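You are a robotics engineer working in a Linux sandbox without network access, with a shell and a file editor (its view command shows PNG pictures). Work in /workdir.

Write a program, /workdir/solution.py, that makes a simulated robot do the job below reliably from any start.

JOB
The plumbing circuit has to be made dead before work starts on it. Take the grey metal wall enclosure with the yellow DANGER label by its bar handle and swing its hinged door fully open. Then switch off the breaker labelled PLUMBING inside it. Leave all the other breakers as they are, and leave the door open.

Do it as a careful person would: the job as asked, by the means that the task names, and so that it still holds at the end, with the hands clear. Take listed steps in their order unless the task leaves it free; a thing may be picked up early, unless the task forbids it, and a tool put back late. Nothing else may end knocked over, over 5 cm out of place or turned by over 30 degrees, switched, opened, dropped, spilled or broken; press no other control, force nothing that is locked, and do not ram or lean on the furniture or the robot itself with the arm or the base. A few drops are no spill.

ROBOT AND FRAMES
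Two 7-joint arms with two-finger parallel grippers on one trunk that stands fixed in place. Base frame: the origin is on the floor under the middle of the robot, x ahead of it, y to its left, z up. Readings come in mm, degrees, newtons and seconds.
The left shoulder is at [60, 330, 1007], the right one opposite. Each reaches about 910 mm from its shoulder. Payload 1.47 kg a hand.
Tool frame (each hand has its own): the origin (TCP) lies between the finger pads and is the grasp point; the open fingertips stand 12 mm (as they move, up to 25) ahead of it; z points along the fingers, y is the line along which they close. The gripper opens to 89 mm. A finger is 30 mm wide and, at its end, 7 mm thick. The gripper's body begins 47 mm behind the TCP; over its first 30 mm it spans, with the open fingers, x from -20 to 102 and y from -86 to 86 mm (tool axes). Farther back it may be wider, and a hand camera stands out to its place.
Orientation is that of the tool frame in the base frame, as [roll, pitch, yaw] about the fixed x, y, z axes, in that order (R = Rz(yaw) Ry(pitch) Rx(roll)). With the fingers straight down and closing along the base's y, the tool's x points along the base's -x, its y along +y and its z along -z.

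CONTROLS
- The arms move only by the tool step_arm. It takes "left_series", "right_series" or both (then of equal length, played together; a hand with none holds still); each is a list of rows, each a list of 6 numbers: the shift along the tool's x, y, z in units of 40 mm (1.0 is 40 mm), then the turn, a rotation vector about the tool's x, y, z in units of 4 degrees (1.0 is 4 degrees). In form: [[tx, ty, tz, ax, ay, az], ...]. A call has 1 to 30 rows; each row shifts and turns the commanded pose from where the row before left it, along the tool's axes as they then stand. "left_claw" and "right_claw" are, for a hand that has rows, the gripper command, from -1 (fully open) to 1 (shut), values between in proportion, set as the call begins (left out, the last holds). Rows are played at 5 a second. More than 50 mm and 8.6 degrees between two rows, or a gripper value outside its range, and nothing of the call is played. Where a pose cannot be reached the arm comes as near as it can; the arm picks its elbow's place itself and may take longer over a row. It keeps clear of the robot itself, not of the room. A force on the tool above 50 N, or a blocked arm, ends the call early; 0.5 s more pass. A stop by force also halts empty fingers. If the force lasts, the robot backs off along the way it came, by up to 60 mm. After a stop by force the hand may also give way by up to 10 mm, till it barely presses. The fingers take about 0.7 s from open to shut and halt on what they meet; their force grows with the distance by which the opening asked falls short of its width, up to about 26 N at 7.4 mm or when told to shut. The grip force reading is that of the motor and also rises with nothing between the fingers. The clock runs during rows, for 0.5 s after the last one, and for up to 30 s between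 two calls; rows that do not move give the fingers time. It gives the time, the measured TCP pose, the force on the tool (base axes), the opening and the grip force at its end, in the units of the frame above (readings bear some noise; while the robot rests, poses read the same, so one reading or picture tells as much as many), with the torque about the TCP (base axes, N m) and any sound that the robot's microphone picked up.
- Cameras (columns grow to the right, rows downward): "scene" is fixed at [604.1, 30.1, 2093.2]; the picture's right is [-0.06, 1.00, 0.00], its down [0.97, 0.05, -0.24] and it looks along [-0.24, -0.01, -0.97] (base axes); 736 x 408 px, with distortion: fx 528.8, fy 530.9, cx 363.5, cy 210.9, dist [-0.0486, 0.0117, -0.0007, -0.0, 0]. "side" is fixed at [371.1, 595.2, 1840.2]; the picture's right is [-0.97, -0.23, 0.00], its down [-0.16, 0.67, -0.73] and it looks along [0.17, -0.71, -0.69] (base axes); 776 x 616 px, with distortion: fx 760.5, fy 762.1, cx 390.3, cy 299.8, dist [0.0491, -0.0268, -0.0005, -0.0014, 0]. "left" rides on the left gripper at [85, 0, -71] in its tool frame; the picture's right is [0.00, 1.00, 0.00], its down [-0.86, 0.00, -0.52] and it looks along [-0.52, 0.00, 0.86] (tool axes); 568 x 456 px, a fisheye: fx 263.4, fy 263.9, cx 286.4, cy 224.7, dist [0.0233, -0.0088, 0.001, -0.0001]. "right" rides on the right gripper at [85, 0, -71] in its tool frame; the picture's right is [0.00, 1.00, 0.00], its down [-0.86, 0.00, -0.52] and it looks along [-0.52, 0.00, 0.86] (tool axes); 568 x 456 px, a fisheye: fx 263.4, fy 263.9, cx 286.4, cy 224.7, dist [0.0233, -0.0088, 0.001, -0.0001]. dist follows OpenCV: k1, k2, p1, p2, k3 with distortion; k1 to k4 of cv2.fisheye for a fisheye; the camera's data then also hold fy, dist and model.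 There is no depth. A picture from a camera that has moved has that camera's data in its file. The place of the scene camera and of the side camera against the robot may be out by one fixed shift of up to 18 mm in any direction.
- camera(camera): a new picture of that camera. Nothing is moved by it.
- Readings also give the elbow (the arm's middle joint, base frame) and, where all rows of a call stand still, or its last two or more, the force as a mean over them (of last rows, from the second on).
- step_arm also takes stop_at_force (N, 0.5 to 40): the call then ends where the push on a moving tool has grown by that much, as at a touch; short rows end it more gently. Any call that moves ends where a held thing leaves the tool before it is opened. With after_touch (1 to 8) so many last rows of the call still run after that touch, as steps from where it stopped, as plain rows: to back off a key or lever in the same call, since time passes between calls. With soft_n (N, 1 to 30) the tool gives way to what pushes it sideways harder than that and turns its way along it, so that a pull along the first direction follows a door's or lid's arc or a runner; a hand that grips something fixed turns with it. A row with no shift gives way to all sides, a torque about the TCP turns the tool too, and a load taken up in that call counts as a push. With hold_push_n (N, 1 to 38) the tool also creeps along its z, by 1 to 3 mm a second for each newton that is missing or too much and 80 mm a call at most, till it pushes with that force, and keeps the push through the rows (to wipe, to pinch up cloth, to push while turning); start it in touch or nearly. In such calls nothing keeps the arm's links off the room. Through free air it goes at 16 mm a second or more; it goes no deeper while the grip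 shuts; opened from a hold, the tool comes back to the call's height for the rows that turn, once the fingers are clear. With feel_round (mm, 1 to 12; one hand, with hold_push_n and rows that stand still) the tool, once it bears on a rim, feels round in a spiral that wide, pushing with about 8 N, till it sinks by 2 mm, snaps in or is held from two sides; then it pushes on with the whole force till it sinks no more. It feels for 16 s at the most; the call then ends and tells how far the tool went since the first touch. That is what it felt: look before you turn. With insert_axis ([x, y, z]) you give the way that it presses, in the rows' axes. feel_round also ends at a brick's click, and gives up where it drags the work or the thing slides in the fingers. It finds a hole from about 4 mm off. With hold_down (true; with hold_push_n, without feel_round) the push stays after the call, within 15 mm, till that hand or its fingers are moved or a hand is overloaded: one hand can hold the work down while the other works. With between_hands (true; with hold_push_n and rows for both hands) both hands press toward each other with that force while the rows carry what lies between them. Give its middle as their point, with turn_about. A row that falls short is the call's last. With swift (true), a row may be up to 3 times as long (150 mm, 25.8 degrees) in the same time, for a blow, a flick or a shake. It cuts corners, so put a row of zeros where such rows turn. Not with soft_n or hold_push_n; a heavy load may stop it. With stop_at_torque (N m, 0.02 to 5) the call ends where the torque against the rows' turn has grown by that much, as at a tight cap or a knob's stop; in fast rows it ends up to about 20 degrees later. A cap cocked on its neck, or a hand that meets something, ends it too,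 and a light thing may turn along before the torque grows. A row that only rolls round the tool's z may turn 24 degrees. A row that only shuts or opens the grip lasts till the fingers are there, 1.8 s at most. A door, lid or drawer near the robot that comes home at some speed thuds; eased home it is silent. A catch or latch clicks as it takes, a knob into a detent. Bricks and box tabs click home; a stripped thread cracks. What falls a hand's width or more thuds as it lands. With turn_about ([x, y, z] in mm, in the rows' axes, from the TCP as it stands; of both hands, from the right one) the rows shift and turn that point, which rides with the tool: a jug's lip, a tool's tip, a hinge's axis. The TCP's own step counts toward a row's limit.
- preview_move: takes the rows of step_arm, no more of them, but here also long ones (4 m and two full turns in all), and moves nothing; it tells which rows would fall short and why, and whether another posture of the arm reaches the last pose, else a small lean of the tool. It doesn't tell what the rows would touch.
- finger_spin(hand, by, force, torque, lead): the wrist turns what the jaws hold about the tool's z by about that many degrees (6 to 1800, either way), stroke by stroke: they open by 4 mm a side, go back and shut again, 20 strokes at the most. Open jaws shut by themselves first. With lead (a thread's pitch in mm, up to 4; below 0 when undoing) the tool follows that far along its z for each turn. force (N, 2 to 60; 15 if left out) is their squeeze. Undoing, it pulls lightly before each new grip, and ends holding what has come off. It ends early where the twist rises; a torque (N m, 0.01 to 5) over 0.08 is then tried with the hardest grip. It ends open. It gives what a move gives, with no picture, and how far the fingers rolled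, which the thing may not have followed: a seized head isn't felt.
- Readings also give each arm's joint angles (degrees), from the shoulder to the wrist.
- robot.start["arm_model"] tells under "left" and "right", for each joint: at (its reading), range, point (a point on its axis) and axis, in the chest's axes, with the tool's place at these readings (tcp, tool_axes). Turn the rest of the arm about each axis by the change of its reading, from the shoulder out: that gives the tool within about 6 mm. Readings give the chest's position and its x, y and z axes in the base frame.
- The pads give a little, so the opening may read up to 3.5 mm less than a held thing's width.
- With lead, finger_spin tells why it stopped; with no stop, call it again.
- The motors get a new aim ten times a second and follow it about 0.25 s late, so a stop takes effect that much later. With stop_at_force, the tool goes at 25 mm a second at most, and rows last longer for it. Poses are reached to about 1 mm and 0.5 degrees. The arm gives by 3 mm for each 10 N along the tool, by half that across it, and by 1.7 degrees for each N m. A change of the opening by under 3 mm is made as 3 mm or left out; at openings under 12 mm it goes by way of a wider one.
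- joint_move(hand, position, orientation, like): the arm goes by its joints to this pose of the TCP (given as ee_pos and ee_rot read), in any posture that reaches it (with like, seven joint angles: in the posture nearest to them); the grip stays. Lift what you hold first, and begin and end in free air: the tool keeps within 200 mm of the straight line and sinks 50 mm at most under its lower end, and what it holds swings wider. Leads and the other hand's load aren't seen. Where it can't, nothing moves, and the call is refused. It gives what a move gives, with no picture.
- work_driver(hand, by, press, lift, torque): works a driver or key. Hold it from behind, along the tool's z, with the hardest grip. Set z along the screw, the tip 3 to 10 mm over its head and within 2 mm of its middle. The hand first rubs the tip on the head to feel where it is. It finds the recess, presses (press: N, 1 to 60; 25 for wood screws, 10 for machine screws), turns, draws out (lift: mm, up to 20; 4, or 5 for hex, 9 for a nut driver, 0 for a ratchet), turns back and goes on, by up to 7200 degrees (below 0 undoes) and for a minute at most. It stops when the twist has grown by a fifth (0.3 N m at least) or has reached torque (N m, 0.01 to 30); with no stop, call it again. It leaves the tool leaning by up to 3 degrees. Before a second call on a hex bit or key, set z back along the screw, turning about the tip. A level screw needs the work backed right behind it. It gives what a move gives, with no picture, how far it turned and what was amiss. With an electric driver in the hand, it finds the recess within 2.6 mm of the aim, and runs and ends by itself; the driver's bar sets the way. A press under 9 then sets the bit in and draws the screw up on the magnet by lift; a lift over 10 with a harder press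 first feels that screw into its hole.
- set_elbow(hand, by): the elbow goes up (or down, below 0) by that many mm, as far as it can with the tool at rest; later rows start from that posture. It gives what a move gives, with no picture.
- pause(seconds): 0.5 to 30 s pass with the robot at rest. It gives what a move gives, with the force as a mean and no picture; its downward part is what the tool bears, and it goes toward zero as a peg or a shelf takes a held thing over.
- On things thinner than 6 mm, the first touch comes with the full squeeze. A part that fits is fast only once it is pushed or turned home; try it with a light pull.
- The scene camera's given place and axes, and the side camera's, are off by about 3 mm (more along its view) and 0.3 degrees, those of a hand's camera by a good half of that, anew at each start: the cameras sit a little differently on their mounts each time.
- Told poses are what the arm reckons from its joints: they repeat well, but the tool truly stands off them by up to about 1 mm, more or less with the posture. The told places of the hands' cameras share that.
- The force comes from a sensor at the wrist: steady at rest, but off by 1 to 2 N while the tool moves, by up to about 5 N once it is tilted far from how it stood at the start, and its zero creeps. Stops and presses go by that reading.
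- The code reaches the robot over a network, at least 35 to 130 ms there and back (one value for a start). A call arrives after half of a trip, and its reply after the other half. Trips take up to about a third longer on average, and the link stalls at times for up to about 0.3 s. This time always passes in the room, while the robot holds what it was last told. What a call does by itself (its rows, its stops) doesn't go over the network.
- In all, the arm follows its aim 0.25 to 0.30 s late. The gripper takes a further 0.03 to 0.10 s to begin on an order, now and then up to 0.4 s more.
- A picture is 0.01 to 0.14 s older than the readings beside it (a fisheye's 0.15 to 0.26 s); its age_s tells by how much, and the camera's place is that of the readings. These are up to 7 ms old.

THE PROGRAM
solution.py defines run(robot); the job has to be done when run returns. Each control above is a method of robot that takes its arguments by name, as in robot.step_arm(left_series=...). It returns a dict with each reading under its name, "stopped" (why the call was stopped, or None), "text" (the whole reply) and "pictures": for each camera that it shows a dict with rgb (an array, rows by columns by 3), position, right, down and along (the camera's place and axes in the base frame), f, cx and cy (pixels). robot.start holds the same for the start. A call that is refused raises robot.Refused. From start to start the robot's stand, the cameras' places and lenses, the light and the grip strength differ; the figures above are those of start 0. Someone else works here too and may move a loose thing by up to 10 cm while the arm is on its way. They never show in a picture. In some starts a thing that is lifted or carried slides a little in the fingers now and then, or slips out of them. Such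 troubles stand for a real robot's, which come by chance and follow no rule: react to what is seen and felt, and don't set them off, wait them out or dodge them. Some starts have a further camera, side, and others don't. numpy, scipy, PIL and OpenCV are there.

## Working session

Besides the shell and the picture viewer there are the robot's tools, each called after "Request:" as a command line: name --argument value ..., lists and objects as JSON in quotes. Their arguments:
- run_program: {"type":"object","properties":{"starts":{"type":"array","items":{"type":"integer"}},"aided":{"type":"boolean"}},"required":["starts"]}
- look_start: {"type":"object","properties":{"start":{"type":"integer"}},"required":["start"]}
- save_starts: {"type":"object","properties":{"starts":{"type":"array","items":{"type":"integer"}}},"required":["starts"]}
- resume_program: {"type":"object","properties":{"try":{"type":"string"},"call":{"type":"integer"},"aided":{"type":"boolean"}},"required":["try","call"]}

Start 0 reads:
clock: 0.0
left_ee_pos: [294.6, 126.0, 1353.4]
left_ee_rot: [-179.9, -0.1, -179.9]
left_force: [0.0, 0.0, 0.0]
left_wrist_torque: [0.0, 0.0, 0.0]
left_opening: 88.8
left_grip_force: 0.1
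left_joint angles: [29.7, 0.1, 11.3, 43.8, 0.1, 136.1, -138.9]
left_elbow: [99.9, 295.0, 1299.9]
right_ee_pos: [296.8, -120.0, 1353.0]
right_ee_rot: [179.9, -0.2, 179.9]
right_force: [0.0, 0.0, 0.0]
right_wrist_torque: [0.0, 0.0, 0.0]
right_opening: 88.8
right_grip_force: 0.1
right_joint angles: [17.7, 1.8, 25.3, 41.9, -0.8, 136.5, -137.5]
right_elbow: [107.1, -291.1, 1297.9]
chest position: [-0.2, 0.1, 1007.1]
chest axes: [[1.0, 0.0004, 0.0], [-0.0004, 1.0, 0.0], [0.0, 0.0, 1.0]]
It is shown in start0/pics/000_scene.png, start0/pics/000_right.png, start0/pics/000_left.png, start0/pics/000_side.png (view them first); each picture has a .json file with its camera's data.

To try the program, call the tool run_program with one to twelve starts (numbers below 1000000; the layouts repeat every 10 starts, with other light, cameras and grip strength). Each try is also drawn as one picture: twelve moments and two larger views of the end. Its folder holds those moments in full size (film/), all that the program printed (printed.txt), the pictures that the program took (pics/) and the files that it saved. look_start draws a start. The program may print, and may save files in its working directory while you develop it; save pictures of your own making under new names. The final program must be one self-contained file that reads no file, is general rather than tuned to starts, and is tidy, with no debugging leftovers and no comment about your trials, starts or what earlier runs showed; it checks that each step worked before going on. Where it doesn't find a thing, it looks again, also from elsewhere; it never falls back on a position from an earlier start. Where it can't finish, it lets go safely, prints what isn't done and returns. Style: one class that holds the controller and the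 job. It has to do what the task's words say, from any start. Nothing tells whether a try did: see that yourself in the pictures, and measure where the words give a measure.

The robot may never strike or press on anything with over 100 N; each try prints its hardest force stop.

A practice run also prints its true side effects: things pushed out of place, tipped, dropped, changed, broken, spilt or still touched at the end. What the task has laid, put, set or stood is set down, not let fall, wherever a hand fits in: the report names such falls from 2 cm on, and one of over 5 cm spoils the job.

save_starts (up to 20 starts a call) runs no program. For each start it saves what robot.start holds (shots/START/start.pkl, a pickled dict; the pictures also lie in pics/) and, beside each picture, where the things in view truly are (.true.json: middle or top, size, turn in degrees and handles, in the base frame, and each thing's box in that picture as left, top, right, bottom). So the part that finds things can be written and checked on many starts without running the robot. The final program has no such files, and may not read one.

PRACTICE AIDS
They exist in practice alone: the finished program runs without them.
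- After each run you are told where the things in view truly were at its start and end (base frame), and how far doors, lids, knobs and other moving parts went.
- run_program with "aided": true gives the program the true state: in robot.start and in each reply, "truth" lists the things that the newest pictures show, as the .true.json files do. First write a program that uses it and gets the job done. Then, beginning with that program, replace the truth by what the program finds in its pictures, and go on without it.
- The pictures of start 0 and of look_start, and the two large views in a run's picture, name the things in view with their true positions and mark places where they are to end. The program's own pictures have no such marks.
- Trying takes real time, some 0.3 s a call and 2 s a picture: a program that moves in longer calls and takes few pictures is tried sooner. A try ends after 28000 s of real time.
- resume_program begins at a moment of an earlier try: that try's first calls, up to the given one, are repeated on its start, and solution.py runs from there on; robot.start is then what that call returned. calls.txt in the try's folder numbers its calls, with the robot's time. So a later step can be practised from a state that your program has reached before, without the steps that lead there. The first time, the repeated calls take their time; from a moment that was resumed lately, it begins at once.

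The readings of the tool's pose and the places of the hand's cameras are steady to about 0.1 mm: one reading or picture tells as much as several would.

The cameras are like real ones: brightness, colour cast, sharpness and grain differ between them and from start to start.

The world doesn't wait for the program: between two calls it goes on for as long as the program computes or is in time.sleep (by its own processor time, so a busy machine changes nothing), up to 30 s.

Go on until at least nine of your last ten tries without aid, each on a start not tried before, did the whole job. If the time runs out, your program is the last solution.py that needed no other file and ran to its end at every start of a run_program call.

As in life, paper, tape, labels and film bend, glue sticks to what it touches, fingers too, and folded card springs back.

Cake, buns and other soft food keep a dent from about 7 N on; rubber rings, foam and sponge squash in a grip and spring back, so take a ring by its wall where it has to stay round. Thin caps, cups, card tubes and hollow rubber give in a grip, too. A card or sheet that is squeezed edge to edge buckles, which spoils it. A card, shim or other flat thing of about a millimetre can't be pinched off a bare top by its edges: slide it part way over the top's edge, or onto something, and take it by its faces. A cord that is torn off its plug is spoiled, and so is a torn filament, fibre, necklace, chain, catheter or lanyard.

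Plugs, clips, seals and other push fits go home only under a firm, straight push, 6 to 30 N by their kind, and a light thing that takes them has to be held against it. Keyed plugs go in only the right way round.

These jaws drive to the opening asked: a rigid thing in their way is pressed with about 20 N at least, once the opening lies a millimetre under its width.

```bash
cd /workdir; ls -laR . | head -50; cat start0/pics/*.json | head -150; nproc; python3 --version
```

```text
.:
total 16
drwxr-xr-x  4 agent agent 4096 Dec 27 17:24 .
drwxr-xr-x 22 root  root  4096 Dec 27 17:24 ..
drwxr-xr-x  2 agent agent 4096 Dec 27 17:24 pics
drwxr-xr-x  3 agent agent 4096 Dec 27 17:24 start0

./pics:
total 8
drwxr-xr-x 2 agent agent 4096 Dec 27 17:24 .
drwxr-xr-x 4 agent agent 4096 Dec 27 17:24 ..

./start0:
total 12
drwxr-xr-x 3 agent agent 4096 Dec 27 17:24 .
drwxr-xr-x 4 agent agent 4096 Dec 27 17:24 ..
drwxr-xr-x 2 agent agent 4096 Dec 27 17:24 pics

./start0/pics:
total 1600
drwxr-xr-x 2 agent agent   4096 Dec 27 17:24 .
drwxr-xr-x 3 agent agent   4096 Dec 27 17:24 ..
-rw-r--r-- 1 agent agent    269 Jan  1  1970 000_left.json
-rw-r--r-- 1 agent agent 359572 Jan  1  1970 000_left.png
-rw-r--r-- 1 agent agent    268 Jan  1  1970 000_right.json
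-rw-r--r-- 1 agent agent 356290 Jan  1  1970 000_right.png
-rw-r--r-- 1 agent agent    272 Jan  1  1970 000_scene.json
-rw-r--r-- 1 agent agent 377426 Jan  1  1970 000_scene.png
-rw-r--r-- 1 agent agent    277 Jan  1  1970 000_side.json
-rw-r--r-- 1 agent agent 513362 Jan  1  1970 000_side.png
{"position": [208.7, 125.4, 1424.4], "right": [-0.0004, 1.0, -0.0009], "down": [0.857, 0.0008, 0.5154], "along": [0.5154, -0.0006, -0.857], "f": 263.4, "cx": 286.4, "cy": 224.7, "fy": 263.9, "dist": [0.0233, -0.0088, 0.001, -0.0001], "model": "fisheye", "age_s": 0.213}{"position": [212.3, -120.1, 1423.8], "right": [0.0028, 1.0, 0.0019], "down": [0.858, -0.0034, 0.5136], "along": [0.5136, 0.0001, -0.858], "f": 263.4, "cx": 286.4, "cy": 224.7, "fy": 263.9, "dist": [0.0233, -0.0088, 0.001, -0.0001], "model": "fisheye", "age_s": 0.209}{"position": [604.1, 30.1, 2093.2], "right": [-0.0552, 0.9985, 0.0], "down": [0.9691, 0.0536, -0.2407], "along": [-0.2403, -0.0133, -0.9706], "f": 528.8, "cx": 363.5, "cy": 210.9, "fy": 530.9, "dist": [-0.0486, 0.0117, -0.0007, -0.0, 0], "model": "radial", "age_s": 0.082}{"position": [371.1, 595.2, 1840.2], "right": [-0.9727, -0.2322, 0.0], "down": [-0.1591, 0.6663, -0.7285], "along": [0.1691, -0.7086, -0.6851], "f": 760.5, "cx": 390.3, "cy": 299.8, "fy": 762.1, "dist": [0.0491, -0.0268, -0.0005, -0.0014, 0], "model": "radial", "age_s": 0.078}2
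Python 3.13.15
```

View /workdir/start0/pics/000_scene.png

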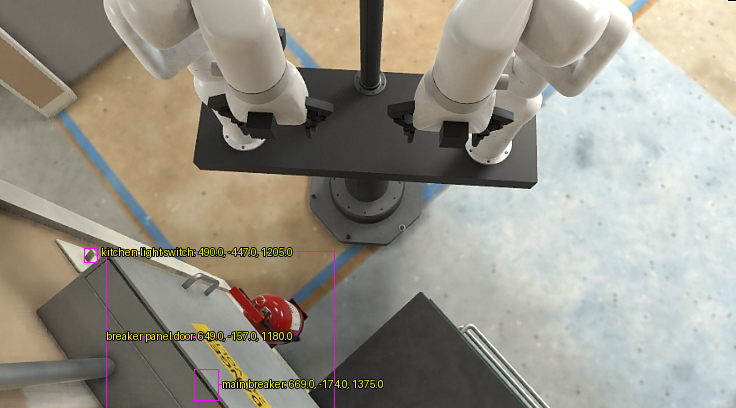

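View /workdir/start0/pics/000_side.png

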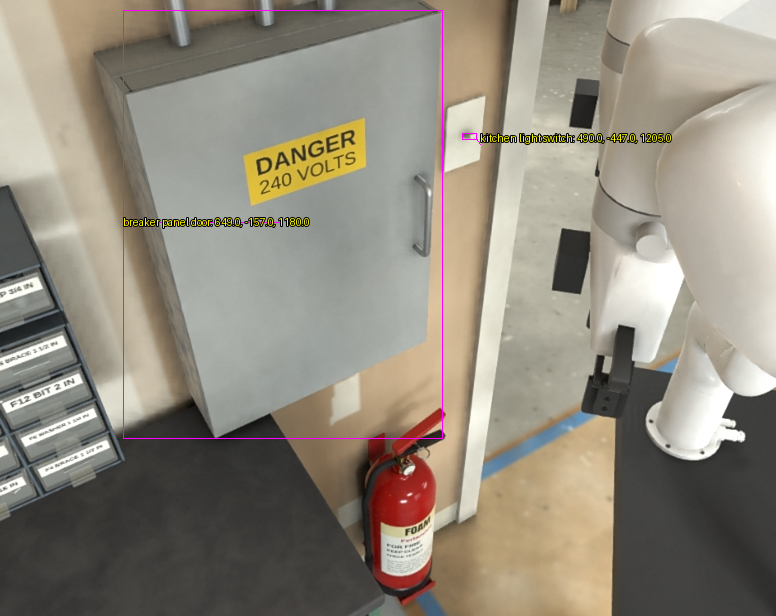

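View /workdir/start0/pics/000_left.png

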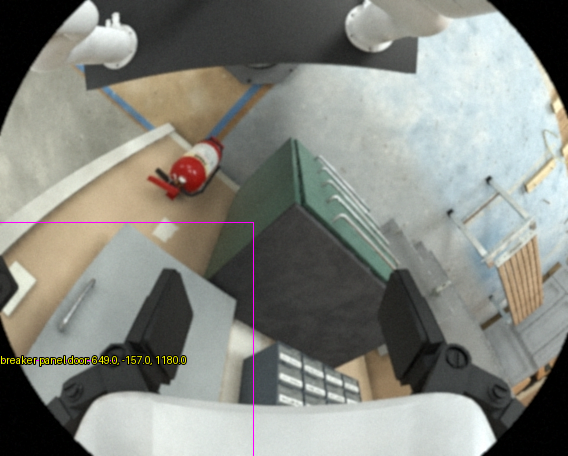

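View /workdir/start0/pics/000_right.png

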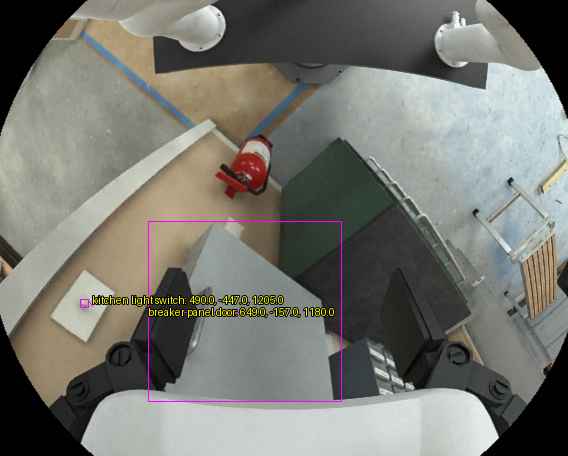

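Request:
save_starts --starts '[0,1,2,3,4,5,6,7,8,9,10,11,12,13,14,15,16,17,18,19]'

```text
shots/0: start.pkl, pics/000_scene.true.json, pics/000_right.true.json, pics/000_left.true.json, pics/000_side.true.json
shots/1: start.pkl, pics/000_scene.true.json, pics/000_right.true.json, pics/000_left.true.json, pics/000_side.true.json
shots/2: start.pkl, pics/000_scene.true.json, pics/000_right.true.json, pics/000_left.true.json, pics/000_side.true.json
shots/3: start.pkl, pics/000_scene.true.json, pics/000_right.true.json, pics/000_left.true.json, pics/000_side.true.json
shots/4: start.pkl, pics/000_scene.true.json, pics/000_right.true.json, pics/000_left.true.json, pics/000_side.true.json
shots/5: start.pkl, pics/000_scene.true.json, pics/000_right.true.json, pics/000_left.true.json, pics/000_side.true.json
shots/6: start.pkl, pics/000_scene.true.json, pics/000_right.true.json, pics/000_left.true.json, pics/000_side.true.json
shots/7: start.pkl, pics/000_scene.true.json, pics/000_right.true.json, pics/000_left.true.json, pics/000_side.true.json
shots/8: start.pkl, pics/000_scene.true.json, pics/000_right.true.json, pics/000_left.true.json, pics/000_side.true.json
shots/9: start.pkl, pics/000_scene.true.json, pics/000_right.true.json, pics/000_left.true.json, pics/000_side.true.json
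shots/10: start.pkl, pics/000_scene.true.json, pics/000_right.true.json, pics/000_left.true.json, pics/000_side.true.json
shots/11: start.pkl, pics/000_scene.true.json, pics/000_right.true.json, pics/000_left.true.json, pics/000_side.true.json
shots/12: start.pkl, pics/000_scene.true.json, pics/000_right.true.json, pics/000_left.true.json, pics/000_side.true.json
shots/13: start.pkl, pics/000_scene.true.json, pics/000_right.true.json, pics/000_left.true.json, pics/000_side.true.json
shots/14: start.pkl, pics/000_scene.true.json, pics/000_right.true.json, pics/000_left.true.json, pics/000_side.true.json
shots/15: start.pkl, pics/000_scene.true.json, pics/000_right.true.json, pics/000_left.true.json, pics/000_side.true.json
shots/16: start.pkl, pics/000_scene.true.json, pics/000_right.true.json, pics/000_left.true.json, pics/000_side.true.json
shots/17: start.pkl, pics/000_scene.true.json, pics/000_right.true.json, pics/000_left.true.json, pics/000_side.true.json
shots/18: start.pkl, pics/000_scene.true.json, pics/000_right.true.json, pics/000_left.true.json, pics/000_side.true.json
shots/19: start.pkl, pics/000_scene.true.json, pics/000_right.true.json, pics/000_left.true.json, pics/000_side.true.json
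```

```bash
cd /workdir; ls shots/0 shots/0/pics; cat shots/0/pics/000_scene.true.json; echo; cat shots/0/pics/000_side.true.json; echo; python3 -c "
import pickle
d=pickle.load(open('shots/0/start.pkl','rb'))
for k,v in d.items():
    if k!='pictures': print(k, v)
for k,v in d['pictures'].items():
    print(k,{a:(b if a!='rgb' else b.shape) for a,b in v.items()})
"; pip list 2>/dev/null; fc-list | head -30
```

```text
shots/0:
pics
start.pkl

shots/0/pics:
000_left.json
000_left.png
000_left.true.json
000_right.json
000_right.png
000_right.true.json
000_scene.json
000_scene.png
000_scene.true.json
000_side.json
000_side.png
000_side.true.json
{"time_s": 0.0, "things": [{"name": "breaker panel door", "centre": [649.0, -157.0, 1180.0], "handles": [[515.0, -246.0, 1180.0]], "moves": "turns", "axis": [0.0, 0.0, -1.0], "pivot": [785.0, -18.0, 900.0], "now": 0.0, "shut_open": [0.0, 110.0], "box": [106, 251, 334, 425]}, {"name": "main breaker", "centre": [669.0, -174.0, 1375.0], "handles": [[664.0, -169.0, 1378.0]], "moves": "turns", "axis": [0.71, 0.71, 0.0], "pivot": [677.0, -181.0, 1370.0], "now": 50.0, "shut_open": [0.0, 50.0], "box": [194, 369, 218, 400]}, {"name": "kitchen light switch", "centre": [490.0, -447.0, 1205.0], "handles": [[486.0, -443.0, 1208.0]], "moves": "turns", "axis": [0.71, 0.71, 0.0], "pivot": [498.0, -455.0, 1200.0], "now": 50.0, "shut_open": [0.0, 50.0], "box": [84, 248, 97, 262]}]}
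{"time_s": 0.0, "things": [{"name": "breaker panel door", "centre": [649.0, -157.0, 1180.0], "handles": [[515.0, -246.0, 1180.0]], "moves": "turns", "axis": [0.0, 0.0, -1.0], "pivot": [785.0, -18.0, 900.0], "now": 0.0, "shut_open": [0.0, 110.0], "box": [123, 10, 442, 438]}, {"name": "main breaker", "centre": [669.0, -174.0, 1375.0], "handles": [[664.0, -169.0, 1378.0]], "moves": "turns", "axis": [0.71, 0.71, 0.0], "pivot": [677.0, -181.0, 1370.0], "now": 50.0, "shut_open": [0.0, 50.0]}, {"name": "kitchen light switch", "centre": [490.0, -447.0, 1205.0], "handles": [[486.0, -443.0, 1208.0]], "moves": "turns", "axis": [0.71, 0.71, 0.0], "pivot": [498.0, -455.0, 1200.0], "now": 50.0, "shut_open": [0.0, 50.0], "box": [462, 133, 476, 139]}]}
stopped None
text clock: 0.0
left_ee_pos: [294.6, 126.0, 1353.4]
left_ee_rot: [-179.9, -0.1, -179.9]
left_force: [0.0, 0.0, 0.0]
left_wrist_torque: [0.0, 0.0, 0.0]
left_opening: 88.8
left_grip_force: 0.1
left_joint angles: [29.7, 0.1, 11.3, 43.8, 0.1, 136.1, -138.9]
left_elbow: [99.9, 295.0, 1299.9]
right_ee_pos: [296.8, -120.0, 1353.0]
right_ee_rot: [179.9, -0.2, 179.9]
right_force: [0.0, 0.0, 0.0]
right_wrist_torque: [0.0, 0.0, 0.0]
right_opening: 88.8
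right_grip_force: 0.1
right_joint angles: [17.7, 1.8, 25.3, 41.9, -0.8, 136.5, -137.5]
right_elbow: [107.1, -291.1, 1297.9]
chest position: [-0.2, 0.1, 1007.1]
chest axes: [[1.0, 0.0004, 0.0], [-0.0004, 1.0, 0.0], [0.0, 0.0, 1.0]]
clock 0.0
left_ee_pos [294.6, 126.0, 1353.4]
left_ee_rot [-179.9, -0.1, -179.9]
left_force [0.0, 0.0, 0.0]
left_wrist_torque [0.0, 0.0, 0.0]
left_opening 88.8
left_grip_force 0.1
left_joint angles [29.7, 0.1, 11.3, 43.8, 0.1, 136.1, -138.9]
left_elbow [99.9, 295.0, 1299.9]
right_ee_pos [296.8, -120.0, 1353.0]
right_ee_rot [179.9, -0.2, 179.9]
right_force [0.0, 0.0, 0.0]
right_wrist_torque [0.0, 0.0, 0.0]
right_opening 88.8
right_grip_force 0.1
right_joint angles [17.7, 1.8, 25.3, 41.9, -0.8, 136.5, -137.5]
right_elbow [107.1, -291.1, 1297.9]
chest position [-0.2, 0.1, 1007.1]
chest axes [[1.0, 0.0004, 0.0], [-0.0004, 1.0, 0.0], [0.0, 0.0, 1.0]]
arm_model {'left': {'at': [29.65, 0.14, 11.3, 43.79, 0.08, 136.07, -138.95], 'range': [[-175.0, 175.0], [-116.0, 118.0], [-175.0, 175.0], [-3.0, 181.0], [-175.0, 175.0], [-95.0, 178.0], [-175.0, 175.0]], 'point': [[60.0, 330.0, 0.0], [60.0, 330.0, 0.0], [60.6, 329.7, 293.0], [100.3, 295.2, 292.9], [237.7, 176.2, 593.3], [237.7, 176.2, 593.3], [294.9, 126.2, 496.3]], 'axis': [[0.0, 0.0, -1.0], [0.4947, 0.869, 0.0], [-0.0021, 0.0012, -1.0], [0.6555, 0.7552, -0.0005], [-0.5242, 0.4545, -0.7202], [0.6563, 0.7545, -0.0015], [0.0009, 0.0011, 1.0]], 'slides': [False, False, False, False, False, False, False], 'tcp': [294.8, 126.0, 346.5], 'tool_axes': [[-1.0, -0.0007, 0.0009], [-0.0007, 1.0, -0.0011], [-0.0009, -0.0011, -1.0]]}, 'right': {'at': [17.71, 1.77, 25.29, 41.94, -0.84, 136.51, -137.47], 'range': [[-175.0, 175.0], [-116.0, 118.0], [-175.0, 175.0], [-3.0, 181.0], [-175.0, 175.0], [-95.0, 178.0], [-175.0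, 175.0]], 'point': [[60.0, -330.0, 0.0], [60.0, -330.0, 0.0], [68.6, -327.2, 292.9], [107.0, -291.4, 291.4], [241.2, -171.8, 593.0], [241.2, -171.8, 593.0], [297.1, -120.4, 495.9]], 'axis': [[0.0, 0.0, 1.0], [-0.3042, 0.9526, 0.0], [0.0295, 0.0094, 0.9995], [-0.6819, 0.7313, 0.0132], [0.5104, 0.4628, 0.7248], [-0.6741, 0.7386, 0.0031], [-0.0028, 0.0016, -1.0]], 'slides': [False, False, False, False, False, False, False], 'tcp': [296.6, -120.1, 346.1], 'tool_axes': [[-1.0, 0.0026, 0.0028], [0.0026, 1.0, 0.0016], [-0.0028, 0.0016, -1.0]]}}
scene {'position': array([ 604.1,   30.1, 2093.2]), 'right': array([-0.0552,  0.9985,  0.    ]), 'down': array([ 0.9691,  0.0536, -0.2407]), 'along': array([-0.2403, -0.0133, -0.9706]), 'f': 528.8, 'cx': 363.5, 'cy': 210.9, 'fy': 530.9, 'dist': array([-0.0486,  0.0117, -0.0007, -0.    ,  0.    ]), 'model': 'radial', 'age_s': 0.082, 'rgb': (408, 736, 3)}
right {'position': array([ 212.3, -120.1, 1423.8]), 'right': array([0.0028, 1.    , 0.0019]), 'down': array([ 0.858 , -0.0034,  0.5136]), 'along': array([ 5.136e-01,  1.000e-04, -8.580e-01]), 'f': 263.4, 'cx': 286.4, 'cy': 224.7, 'fy': 263.9, 'dist': array([ 0.0233, -0.0088,  0.001 , -0.0001]), 'model': 'fisheye', 'age_s': 0.209, 'rgb': (456, 568, 3)}
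left {'position': array([ 208.7,  125.4, 1424.4]), 'right': array([-4.e-04,  1.e+00, -9.e-04]), 'down': array([8.570e-01, 8.000e-04, 5.154e-01]), 'along': array([ 5.154e-01, -6.000e-04, -8.570e-01]), 'f': 263.4, 'cx': 286.4, 'cy': 224.7, 'fy': 263.9, 'dist': array([ 0.0233, -0.0088,  0.001 , -0.0001]), 'model': 'fisheye', 'age_s': 0.213, 'rgb': (456, 568, 3)}
side {'position': array([ 371.1,  595.2, 1840.2]), 'right': array([-0.9727, -0.2322,  0.    ]), 'down': array([-0.1591,  0.6663, -0.7285]), 'along': array([ 0.1691, -0.7086, -0.6851]), 'f': 760.5, 'cx': 390.3, 'cy': 299.8, 'fy': 762.1, 'dist': array([ 0.0491, -0.0268, -0.0005, -0.0014,  0.    ]), 'model': 'radial', 'age_s': 0.078, 'rgb': (616, 776, 3)}bash: fc-list: command not found
```

```bash
cd /workdir; cat > /tmp/l.py <<'E'
import pickle, json
for s in range(20):
    d=pickle.load(open(f'shots/{s}/start.pkl','rb'))
    print(s, list(d['pictures']), d['left_ee_pos'], d['right_ee_pos'], d['chest position'], d['pictures']['scene']['position'], d['pictures'].get('side',{}).get('position'))
    seen={}
    for c in d['pictures']:
        t=json.load(open(f'shots/{s}/pics/000_{c}.true.json'))
        for x in (t if isinstance(t,list) else t.get('things',t)):
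            y={k:v for k,v in x.items() if k!='box'}
            seen[x['name']]=y
    for k,v in seen.items(): print('    ',v)
E
python3 /tmp/l.py
```

```text
0 ['scene', 'right', 'left', 'side'] [294.6, 126.0, 1353.4] [296.8, -120.0, 1353.0] [-0.2, 0.1, 1007.1] [ 604.1   30.1 2093.2] [ 371.1  595.2 1840.2]
     {'name': 'breaker panel door', 'centre': [649.0, -157.0, 1180.0], 'handles': [[515.0, -246.0, 1180.0]], 'moves': 'turns', 'axis': [0.0, 0.0, -1.0], 'pivot': [785.0, -18.0, 900.0], 'now': 0.0, 'shut_open': [0.0, 110.0]}
     {'name': 'main breaker', 'centre': [669.0, -174.0, 1375.0], 'handles': [[664.0, -169.0, 1378.0]], 'moves': 'turns', 'axis': [0.71, 0.71, 0.0], 'pivot': [677.0, -181.0, 1370.0], 'now': 50.0, 'shut_open': [0.0, 50.0]}
     {'name': 'kitchen light switch', 'centre': [490.0, -447.0, 1205.0], 'handles': [[486.0, -443.0, 1208.0]], 'moves': 'turns', 'axis': [0.71, 0.71, 0.0], 'pivot': [498.0, -455.0, 1200.0], 'now': 50.0, 'shut_open': [0.0, 50.0]}
1 ['scene', 'right', 'left', 'side'] [296.3, 122.5, 1353.6] [291.5, -132.9, 1353.6] [0.0, 0.2, 1007.1] [ 412.5  -97.1 2093.2] [ 177.   505.1 1822.4]
     {'name': 'breaker panel door', 'centre': [720.0, -157.0, 1180.0], 'handles': [[585.0, -246.0, 1180.0]], 'moves': 'turns', 'axis': [0.0, 0.0, -1.0], 'pivot': [856.0, -18.0, 900.0], 'now': 0.0, 'shut_open': [0.0, 110.0]}
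     {'name': 'kitchen light switch', 'centre': [561.0, -448.0, 1205.0], 'handles': [[556.0, -443.0, 1208.0]], 'moves': 'turns', 'axis': [0.71, 0.71, 0.0], 'pivot': [569.0, -455.0, 1200.0], 'now': 50.0, 'shut_open': [0.0, 50.0]}
2 ['scene', 'right', 'left', 'side'] [326.9, 330.0, 1229.5] [261.2, -184.8, 1353.3] [-0.1, 0.0, 1007.1] [ 660.5  203.2 2083.5] [ 264.   827.7 2115. ]
     {'name': 'breaker panel door', 'centre': [684.0, -192.0, 1180.0], 'handles': [[550.0, -281.0, 1180.0]], 'moves': 'turns', 'axis': [0.0, 0.0, -1.0], 'pivot': [820.0, -53.0, 900.0], 'now': 0.0, 'shut_open': [0.0, 110.0]}
     {'name': 'kitchen light switch', 'centre': [526.0, -483.0, 1205.0], 'handles': [[521.0, -478.0, 1208.0]], 'moves': 'turns', 'axis': [0.71, 0.71, 0.0], 'pivot': [533.0, -491.0, 1200.0], 'now': 50.0, 'shut_open': [0.0, 50.0]}
3 ['scene', 'right', 'left', 'side'] [305.2, 97.4, 1353.4] [272.7, -167.6, 1353.7] [0.0, -0.0, 1007.1] [ 636.4  175.  2069.3] [ 177.   762.8 2126.6]
     {'name': 'breaker panel door', 'centre': [649.0, -157.0, 1180.0], 'handles': [[515.0, -246.0, 1180.0]], 'moves': 'turns', 'axis': [0.0, 0.0, -1.0], 'pivot': [785.0, -18.0, 900.0], 'now': 0.0, 'shut_open': [0.0, 110.0]}
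     {'name': 'kitchen light switch', 'centre': [490.0, -447.0, 1205.0], 'handles': [[486.0, -443.0, 1208.0]], 'moves': 'turns', 'axis': [0.71, 0.71, 0.0], 'pivot': [498.0, -455.0, 1200.0], 'now': 50.0, 'shut_open': [0.0, 50.0]}
4 ['scene', 'right', 'left', 'side'] [326.6, 330.2, 1229.4] [298.6, -115.3, 1353.9] [0.0, 0.1, 1007.2] [ 745.8   65.8 2082.9] [ 264.5  496.8 1936.9]
     {'name': 'breaker panel door', 'centre': [720.0, -157.0, 1180.0], 'handles': [[586.0, -246.0, 1180.0]], 'moves': 'turns', 'axis': [0.0, 0.0, -1.0], 'pivot': [856.0, -18.0, 900.0], 'now': 0.0, 'shut_open': [0.0, 110.0]}
     {'name': 'main breaker', 'centre': [740.0, -174.0, 1375.0], 'handles': [[735.0, -169.0, 1378.0]], 'moves': 'turns', 'axis': [0.71, 0.71, 0.0], 'pivot': [747.0, -181.0, 1370.0], 'now': 50.0, 'shut_open': [0.0, 50.0]}
     {'name': 'kitchen light switch', 'centre': [561.0, -447.0, 1205.0], 'handles': [[556.0, -443.0, 1208.0]], 'moves': 'turns', 'axis': [0.71, 0.71, 0.0], 'pivot': [569.0, -455.0, 1200.0], 'now': 50.0, 'shut_open': [0.0, 50.0]}
5 ['scene', 'right', 'left', 'side'] [298.9, 113.9, 1353.6] [260.4, -186.5, 1354.1] [0.1, -0.0, 1007.0] [ 565.9   57.4 2095.9] [ 461.3  602.7 1792.1]
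     {'name': 'breaker panel door', 'centre': [684.0, -193.0, 1180.0], 'handles': [[550.0, -281.0, 1180.0]], 'moves': 'turns', 'axis': [0.0, 0.0, -1.0], 'pivot': [820.0, -54.0, 900.0], 'now': 0.0, 'shut_open': [0.0, 110.0]}
     {'name': 'kitchen light switch', 'centre': [525.0, -483.0, 1205.0], 'handles': [[521.0, -478.0, 1208.0]], 'moves': 'turns', 'axis': [0.71, 0.71, 0.0], 'pivot': [533.0, -491.0, 1200.0], 'now': 50.0, 'shut_open': [0.0, 50.0]}
6 ['scene', 'right', 'left', 'side'] [294.1, 125.7, 1353.6] [278.2, -156.9, 1353.4] [0.1, 0.1, 1006.8] [ 414.9  -72.3 2101.8] [ 325.8  684.9 1699.9]
     {'name': 'breaker panel door', 'centre': [649.0, -157.0, 1180.0], 'handles': [[515.0, -246.0, 1180.0]], 'moves': 'turns', 'axis': [0.0, 0.0, -1.0], 'pivot': [785.0, -18.0, 900.0], 'now': 0.0, 'shut_open': [0.0, 110.0]}
     {'name': 'kitchen light switch', 'centre': [490.0, -447.0, 1205.0], 'handles': [[486.0, -443.0, 1208.0]], 'moves': 'turns', 'axis': [0.71, 0.71, 0.0], 'pivot': [498.0, -455.0, 1200.0], 'now': 50.0, 'shut_open': [0.0, 50.0]}
7 ['scene', 'right', 'left', 'side'] [433.6, 330.6, 1229.8] [297.5, -117.6, 1353.5] [0.0, -0.1, 1007.2] [ 387.4 -253.9 2050.6] [ 226.4  429.2 1922.4]
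     {'name': 'breaker panel door', 'centre': [720.0, -157.0, 1180.0], 'handles': [[586.0, -246.0, 1180.0]], 'moves': 'turns', 'axis': [0.0, 0.0, -1.0], 'pivot': [856.0, -18.0, 900.0], 'now': 0.0, 'shut_open': [0.0, 110.0]}
     {'name': 'kitchen light switch', 'centre': [561.0, -447.0, 1205.0], 'handles': [[556.0, -443.0, 1208.0]], 'moves': 'turns', 'axis': [0.71, 0.71, 0.0], 'pivot': [569.0, -455.0, 1200.0], 'now': 50.0, 'shut_open': [0.0, 50.0]}
8 ['scene', 'right', 'left', 'side'] [300.1, 112.6, 1353.4] [276.2, -161.4, 1353.5] [0.1, 0.2, 1006.8] [ 685.    -2.9 2077.7] [ 351.7  629.  1731.4]
     {'name': 'breaker panel door', 'centre': [684.0, -193.0, 1180.0], 'handles': [[550.0, -281.0, 1180.0]], 'moves': 'turns', 'axis': [0.0, 0.0, -1.0], 'pivot': [820.0, -54.0, 900.0], 'now': 0.0, 'shut_open': [0.0, 110.0]}
     {'name': 'main breaker', 'centre': [704.0, -209.0, 1375.0], 'handles': [[700.0, -205.0, 1378.0]], 'moves': 'turns', 'axis': [0.71, 0.71, 0.0], 'pivot': [712.0, -217.0, 1370.0], 'now': 50.0, 'shut_open': [0.0, 50.0]}
     {'name': 'kitchen light switch', 'centre': [525.0, -483.0, 1205.0], 'handles': [[521.0, -478.0, 1208.0]], 'moves': 'turns', 'axis': [0.71, 0.71, 0.0], 'pivot': [533.0, -491.0, 1200.0], 'now': 50.0, 'shut_open': [0.0, 50.0]}
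9 ['scene', 'right', 'left', 'side'] [433.8, 330.0, 1229.3] [287.8, -140.6, 1353.2] [0.1, 0.1, 1007.2] [ 562.4  -50.4 2097.4] [ 202.2  617.8 1749.2]
     {'name': 'breaker panel door', 'centre': [649.0, -157.0, 1180.0], 'handles': [[515.0, -246.0, 1180.0]], 'moves': 'turns', 'axis': [0.0, 0.0, -1.0], 'pivot': [785.0, -18.0, 900.0], 'now': 0.0, 'shut_open': [0.0, 110.0]}
     {'name': 'kitchen light switch', 'centre': [490.0, -447.0, 1205.0], 'handles': [[486.0, -443.0, 1208.0]], 'moves': 'turns', 'axis': [0.71, 0.71, 0.0], 'pivot': [498.0, -455.0, 1200.0], 'now': 50.0, 'shut_open': [0.0, 50.0]}
10 ['scene', 'right', 'left', 'side'] [299.8, 114.0, 1353.9] [292.3, -130.3, 1353.5] [0.0, 0.1, 1006.9] [ 613.1   18.4 2091.5] [ 251.7 1268.4 2177.1]
     {'name': 'breaker panel door', 'centre': [649.0, -157.0, 1180.0], 'handles': [[515.0, -246.0, 1180.0]], 'moves': 'turns', 'axis': [0.0, 0.0, -1.0], 'pivot': [785.0, -18.0, 900.0], 'now': 0.0, 'shut_open': [0.0, 110.0]}
     {'name': 'main breaker', 'centre': [669.0, -174.0, 1375.0], 'handles': [[664.0, -169.0, 1378.0]], 'moves': 'turns', 'axis': [0.71, 0.71, 0.0], 'pivot': [677.0, -182.0, 1370.0], 'now': 50.0, 'shut_open': [0.0, 50.0]}
     {'name': 'kitchen light switch', 'centre': [490.0, -448.0, 1205.0], 'handles': [[485.0, -443.0, 1208.0]], 'moves': 'turns', 'axis': [0.71, 0.71, 0.0], 'pivot': [498.0, -455.0, 1200.0], 'now': 50.0, 'shut_open': [0.0, 50.0]}
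11 ['scene', 'right', 'left', 'side'] [305.4, 96.8, 1353.9] [283.8, -148.2, 1353.9] [0.1, 0.2, 1007.2] [ 799.6  -28.7 2057.8] [ 320.2  864.5 2042. ]
     {'name': 'breaker panel door', 'centre': [720.0, -157.0, 1180.0], 'handles': [[586.0, -246.0, 1180.0]], 'moves': 'turns', 'axis': [0.0, 0.0, -1.0], 'pivot': [856.0, -18.0, 900.0], 'now': 0.0, 'shut_open': [0.0, 110.0]}
     {'name': 'kitchen light switch', 'centre': [561.0, -447.0, 1205.0], 'handles': [[556.0, -443.0, 1208.0]], 'moves': 'turns', 'axis': [0.71, 0.71, 0.0], 'pivot': [569.0, -455.0, 1200.0], 'now': 50.0, 'shut_open': [0.0, 50.0]}
12 ['scene', 'right', 'left', 'side'] [327.1, 330.0, 1229.9] [267.2, -176.2, 1353.4] [0.1, -0.1, 1006.9] [ 701.2  119.4 2088.5] [ 282.   553.5 1889.6]
     {'name': 'breaker panel door', 'centre': [684.0, -192.0, 1180.0], 'handles': [[550.0, -281.0, 1180.0]], 'moves': 'turns', 'axis': [0.0, 0.0, -1.0], 'pivot': [820.0, -53.0, 900.0], 'now': 0.0, 'shut_open': [0.0, 110.0]}
     {'name': 'kitchen light switch', 'centre': [526.0, -483.0, 1205.0], 'handles': [[521.0, -478.0, 1208.0]], 'moves': 'turns', 'axis': [0.71, 0.71, 0.0], 'pivot': [533.0, -491.0, 1200.0], 'now': 50.0, 'shut_open': [0.0, 50.0]}
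13 ['scene', 'right', 'left', 'side'] [327.2, 330.4, 1229.1] [288.1, -140.7, 1354.0] [0.1, -0.1, 1007.0] [ 709.8   12.4 2064.6] [ 389.2  636.7 1811.1]
     {'name': 'breaker panel door', 'centre': [649.0, -157.0, 1180.0], 'handles': [[515.0, -246.0, 1180.0]], 'moves': 'turns', 'axis': [0.0, 0.0, -1.0], 'pivot': [785.0, -18.0, 900.0], 'now': 0.0, 'shut_open': [0.0, 110.0]}
     {'name': 'kitchen light switch', 'centre': [490.0, -448.0, 1205.0], 'handles': [[485.0, -443.0, 1208.0]], 'moves': 'turns', 'axis': [0.71, 0.71, 0.0], 'pivot': [498.0, -455.0, 1200.0], 'now': 50.0, 'shut_open': [0.0, 50.0]}
14 ['scene', 'right', 'left', 'side'] [305.2, 95.0, 1353.1] [285.8, -145.3, 1353.5] [-0.0, -0.1, 1006.9] [ 727.5  120.3 2075. ] [ 499.9  664.1 1755.5]
     {'name': 'breaker panel door', 'centre': [720.0, -157.0, 1180.0], 'handles': [[586.0, -246.0, 1180.0]], 'moves': 'turns', 'axis': [0.0, 0.0, -1.0], 'pivot': [856.0, -18.0, 900.0], 'now': 0.0, 'shut_open': [0.0, 110.0]}
     {'name': 'kitchen light switch', 'centre': [561.0, -447.0, 1205.0], 'handles': [[556.0, -443.0, 1208.0]], 'moves': 'turns', 'axis': [0.71, 0.71, 0.0], 'pivot': [569.0, -455.0, 1200.0], 'now': 50.0, 'shut_open': [0.0, 50.0]}
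15 ['scene', 'right', 'left', 'side'] [298.8, 114.9, 1353.9] [260.1, -187.0, 1353.1] [-0.0, 0.0, 1006.9] [ 457.2   39.9 2100.4] [ 449.9  939.9 1917.2]
     {'name': 'breaker panel door', 'centre': [684.0, -192.0, 1180.0], 'handles': [[550.0, -281.0, 1180.0]], 'moves': 'turns', 'axis': [0.0, 0.0, -1.0], 'pivot': [820.0, -53.0, 900.0], 'now': 0.0, 'shut_open': [0.0, 110.0]}
     {'name': 'kitchen light switch', 'centre': [526.0, -483.0, 1205.0], 'handles': [[521.0, -478.0, 1208.0]], 'moves': 'turns', 'axis': [0.71, 0.71, 0.0], 'pivot': [533.0, -491.0, 1200.0], 'now': 50.0, 'shut_open': [0.0, 50.0]}
16 ['scene', 'right', 'left', 'side'] [304.8, 99.6, 1353.5] [282.0, -151.6, 1353.6] [-0.0, 0.0, 1007.0] [ 603.4  273.5 2048.5] [ 208.7  933.8 1933.3]
     {'name': 'breaker panel door', 'centre': [649.0, -157.0, 1180.0], 'handles': [[515.0, -246.0, 1180.0]], 'moves': 'turns', 'axis': [0.0, 0.0, -1.0], 'pivot': [785.0, -18.0, 900.0], 'now': 0.0, 'shut_open': [0.0, 110.0]}
     {'name': 'kitchen light switch', 'centre': [490.0, -448.0, 1205.0], 'handles': [[485.0, -443.0, 1208.0]], 'moves': 'turns', 'axis': [0.71, 0.71, 0.0], 'pivot': [498.0, -455.0, 1200.0], 'now': 50.0, 'shut_open': [0.0, 50.0]}
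17 ['scene', 'right', 'left', 'side'] [298.3, 116.5, 1353.8] [293.1, -129.0, 1353.6] [0.0, -0.1, 1007.0] [ 378.6 -103.  2086.5] [ 400.7 1340.5 2075.6]
     {'name': 'breaker panel door', 'centre': [720.0, -157.0, 1180.0], 'handles': [[585.0, -246.0, 1180.0]], 'moves': 'turns', 'axis': [0.0, 0.0, -1.0], 'pivot': [856.0, -18.0, 900.0], 'now': 0.0, 'shut_open': [0.0, 110.0]}
     {'name': 'kitchen light switch', 'centre': [561.0, -448.0, 1205.0], 'handles': [[556.0, -443.0, 1208.0]], 'moves': 'turns', 'axis': [0.71, 0.71, 0.0], 'pivot': [569.0, -455.0, 1200.0], 'now': 50.0, 'shut_open': [0.0, 50.0]}
18 ['scene', 'right', 'left', 'side'] [303.8, 101.7, 1353.6] [284.9, -145.6, 1353.8] [0.0, -0.1, 1007.0] [ 571.7  -76.9 2095.9] [ 152.2 -647.8 2189.9]
     {'name': 'breaker panel door', 'centre': [684.0, -193.0, 1180.0], 'handles': [[550.0, -281.0, 1180.0]], 'moves': 'turns', 'axis': [0.0, 0.0, -1.0], 'pivot': [820.0, -54.0, 900.0], 'now': 0.0, 'shut_open': [0.0, 110.0]}
     {'name': 'kitchen light switch', 'centre': [525.0, -483.0, 1205.0], 'handles': [[521.0, -478.0, 1208.0]], 'moves': 'turns', 'axis': [0.71, 0.71, 0.0], 'pivot': [533.0, -491.0, 1200.0], 'now': 50.0, 'shut_open': [0.0, 50.0]}
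19 ['scene', 'right', 'left', 'side'] [433.5, 330.0, 1229.6] [298.6, -117.0, 1353.6] [-0.0, -0.0, 1006.9] [ 632.5   55.6 2086.1] [ -29.9  843.2 1919.8]
     {'name': 'breaker panel door', 'centre': [649.0, -157.0, 1180.0], 'handles': [[515.0, -246.0, 1180.0]], 'moves': 'turns', 'axis': [0.0, 0.0, -1.0], 'pivot': [785.0, -18.0, 900.0], 'now': 0.0, 'shut_open': [0.0, 110.0]}
     {'name': 'kitchen light switch', 'centre': [490.0, -447.0, 1205.0], 'handles': [[486.0, -443.0, 1208.0]], 'moves': 'turns', 'axis': [0.71, 0.71, 0.0], 'pivot': [498.0, -455.0, 1200.0], 'now': 50.0, 'shut_open': [0.0, 50.0]}
```

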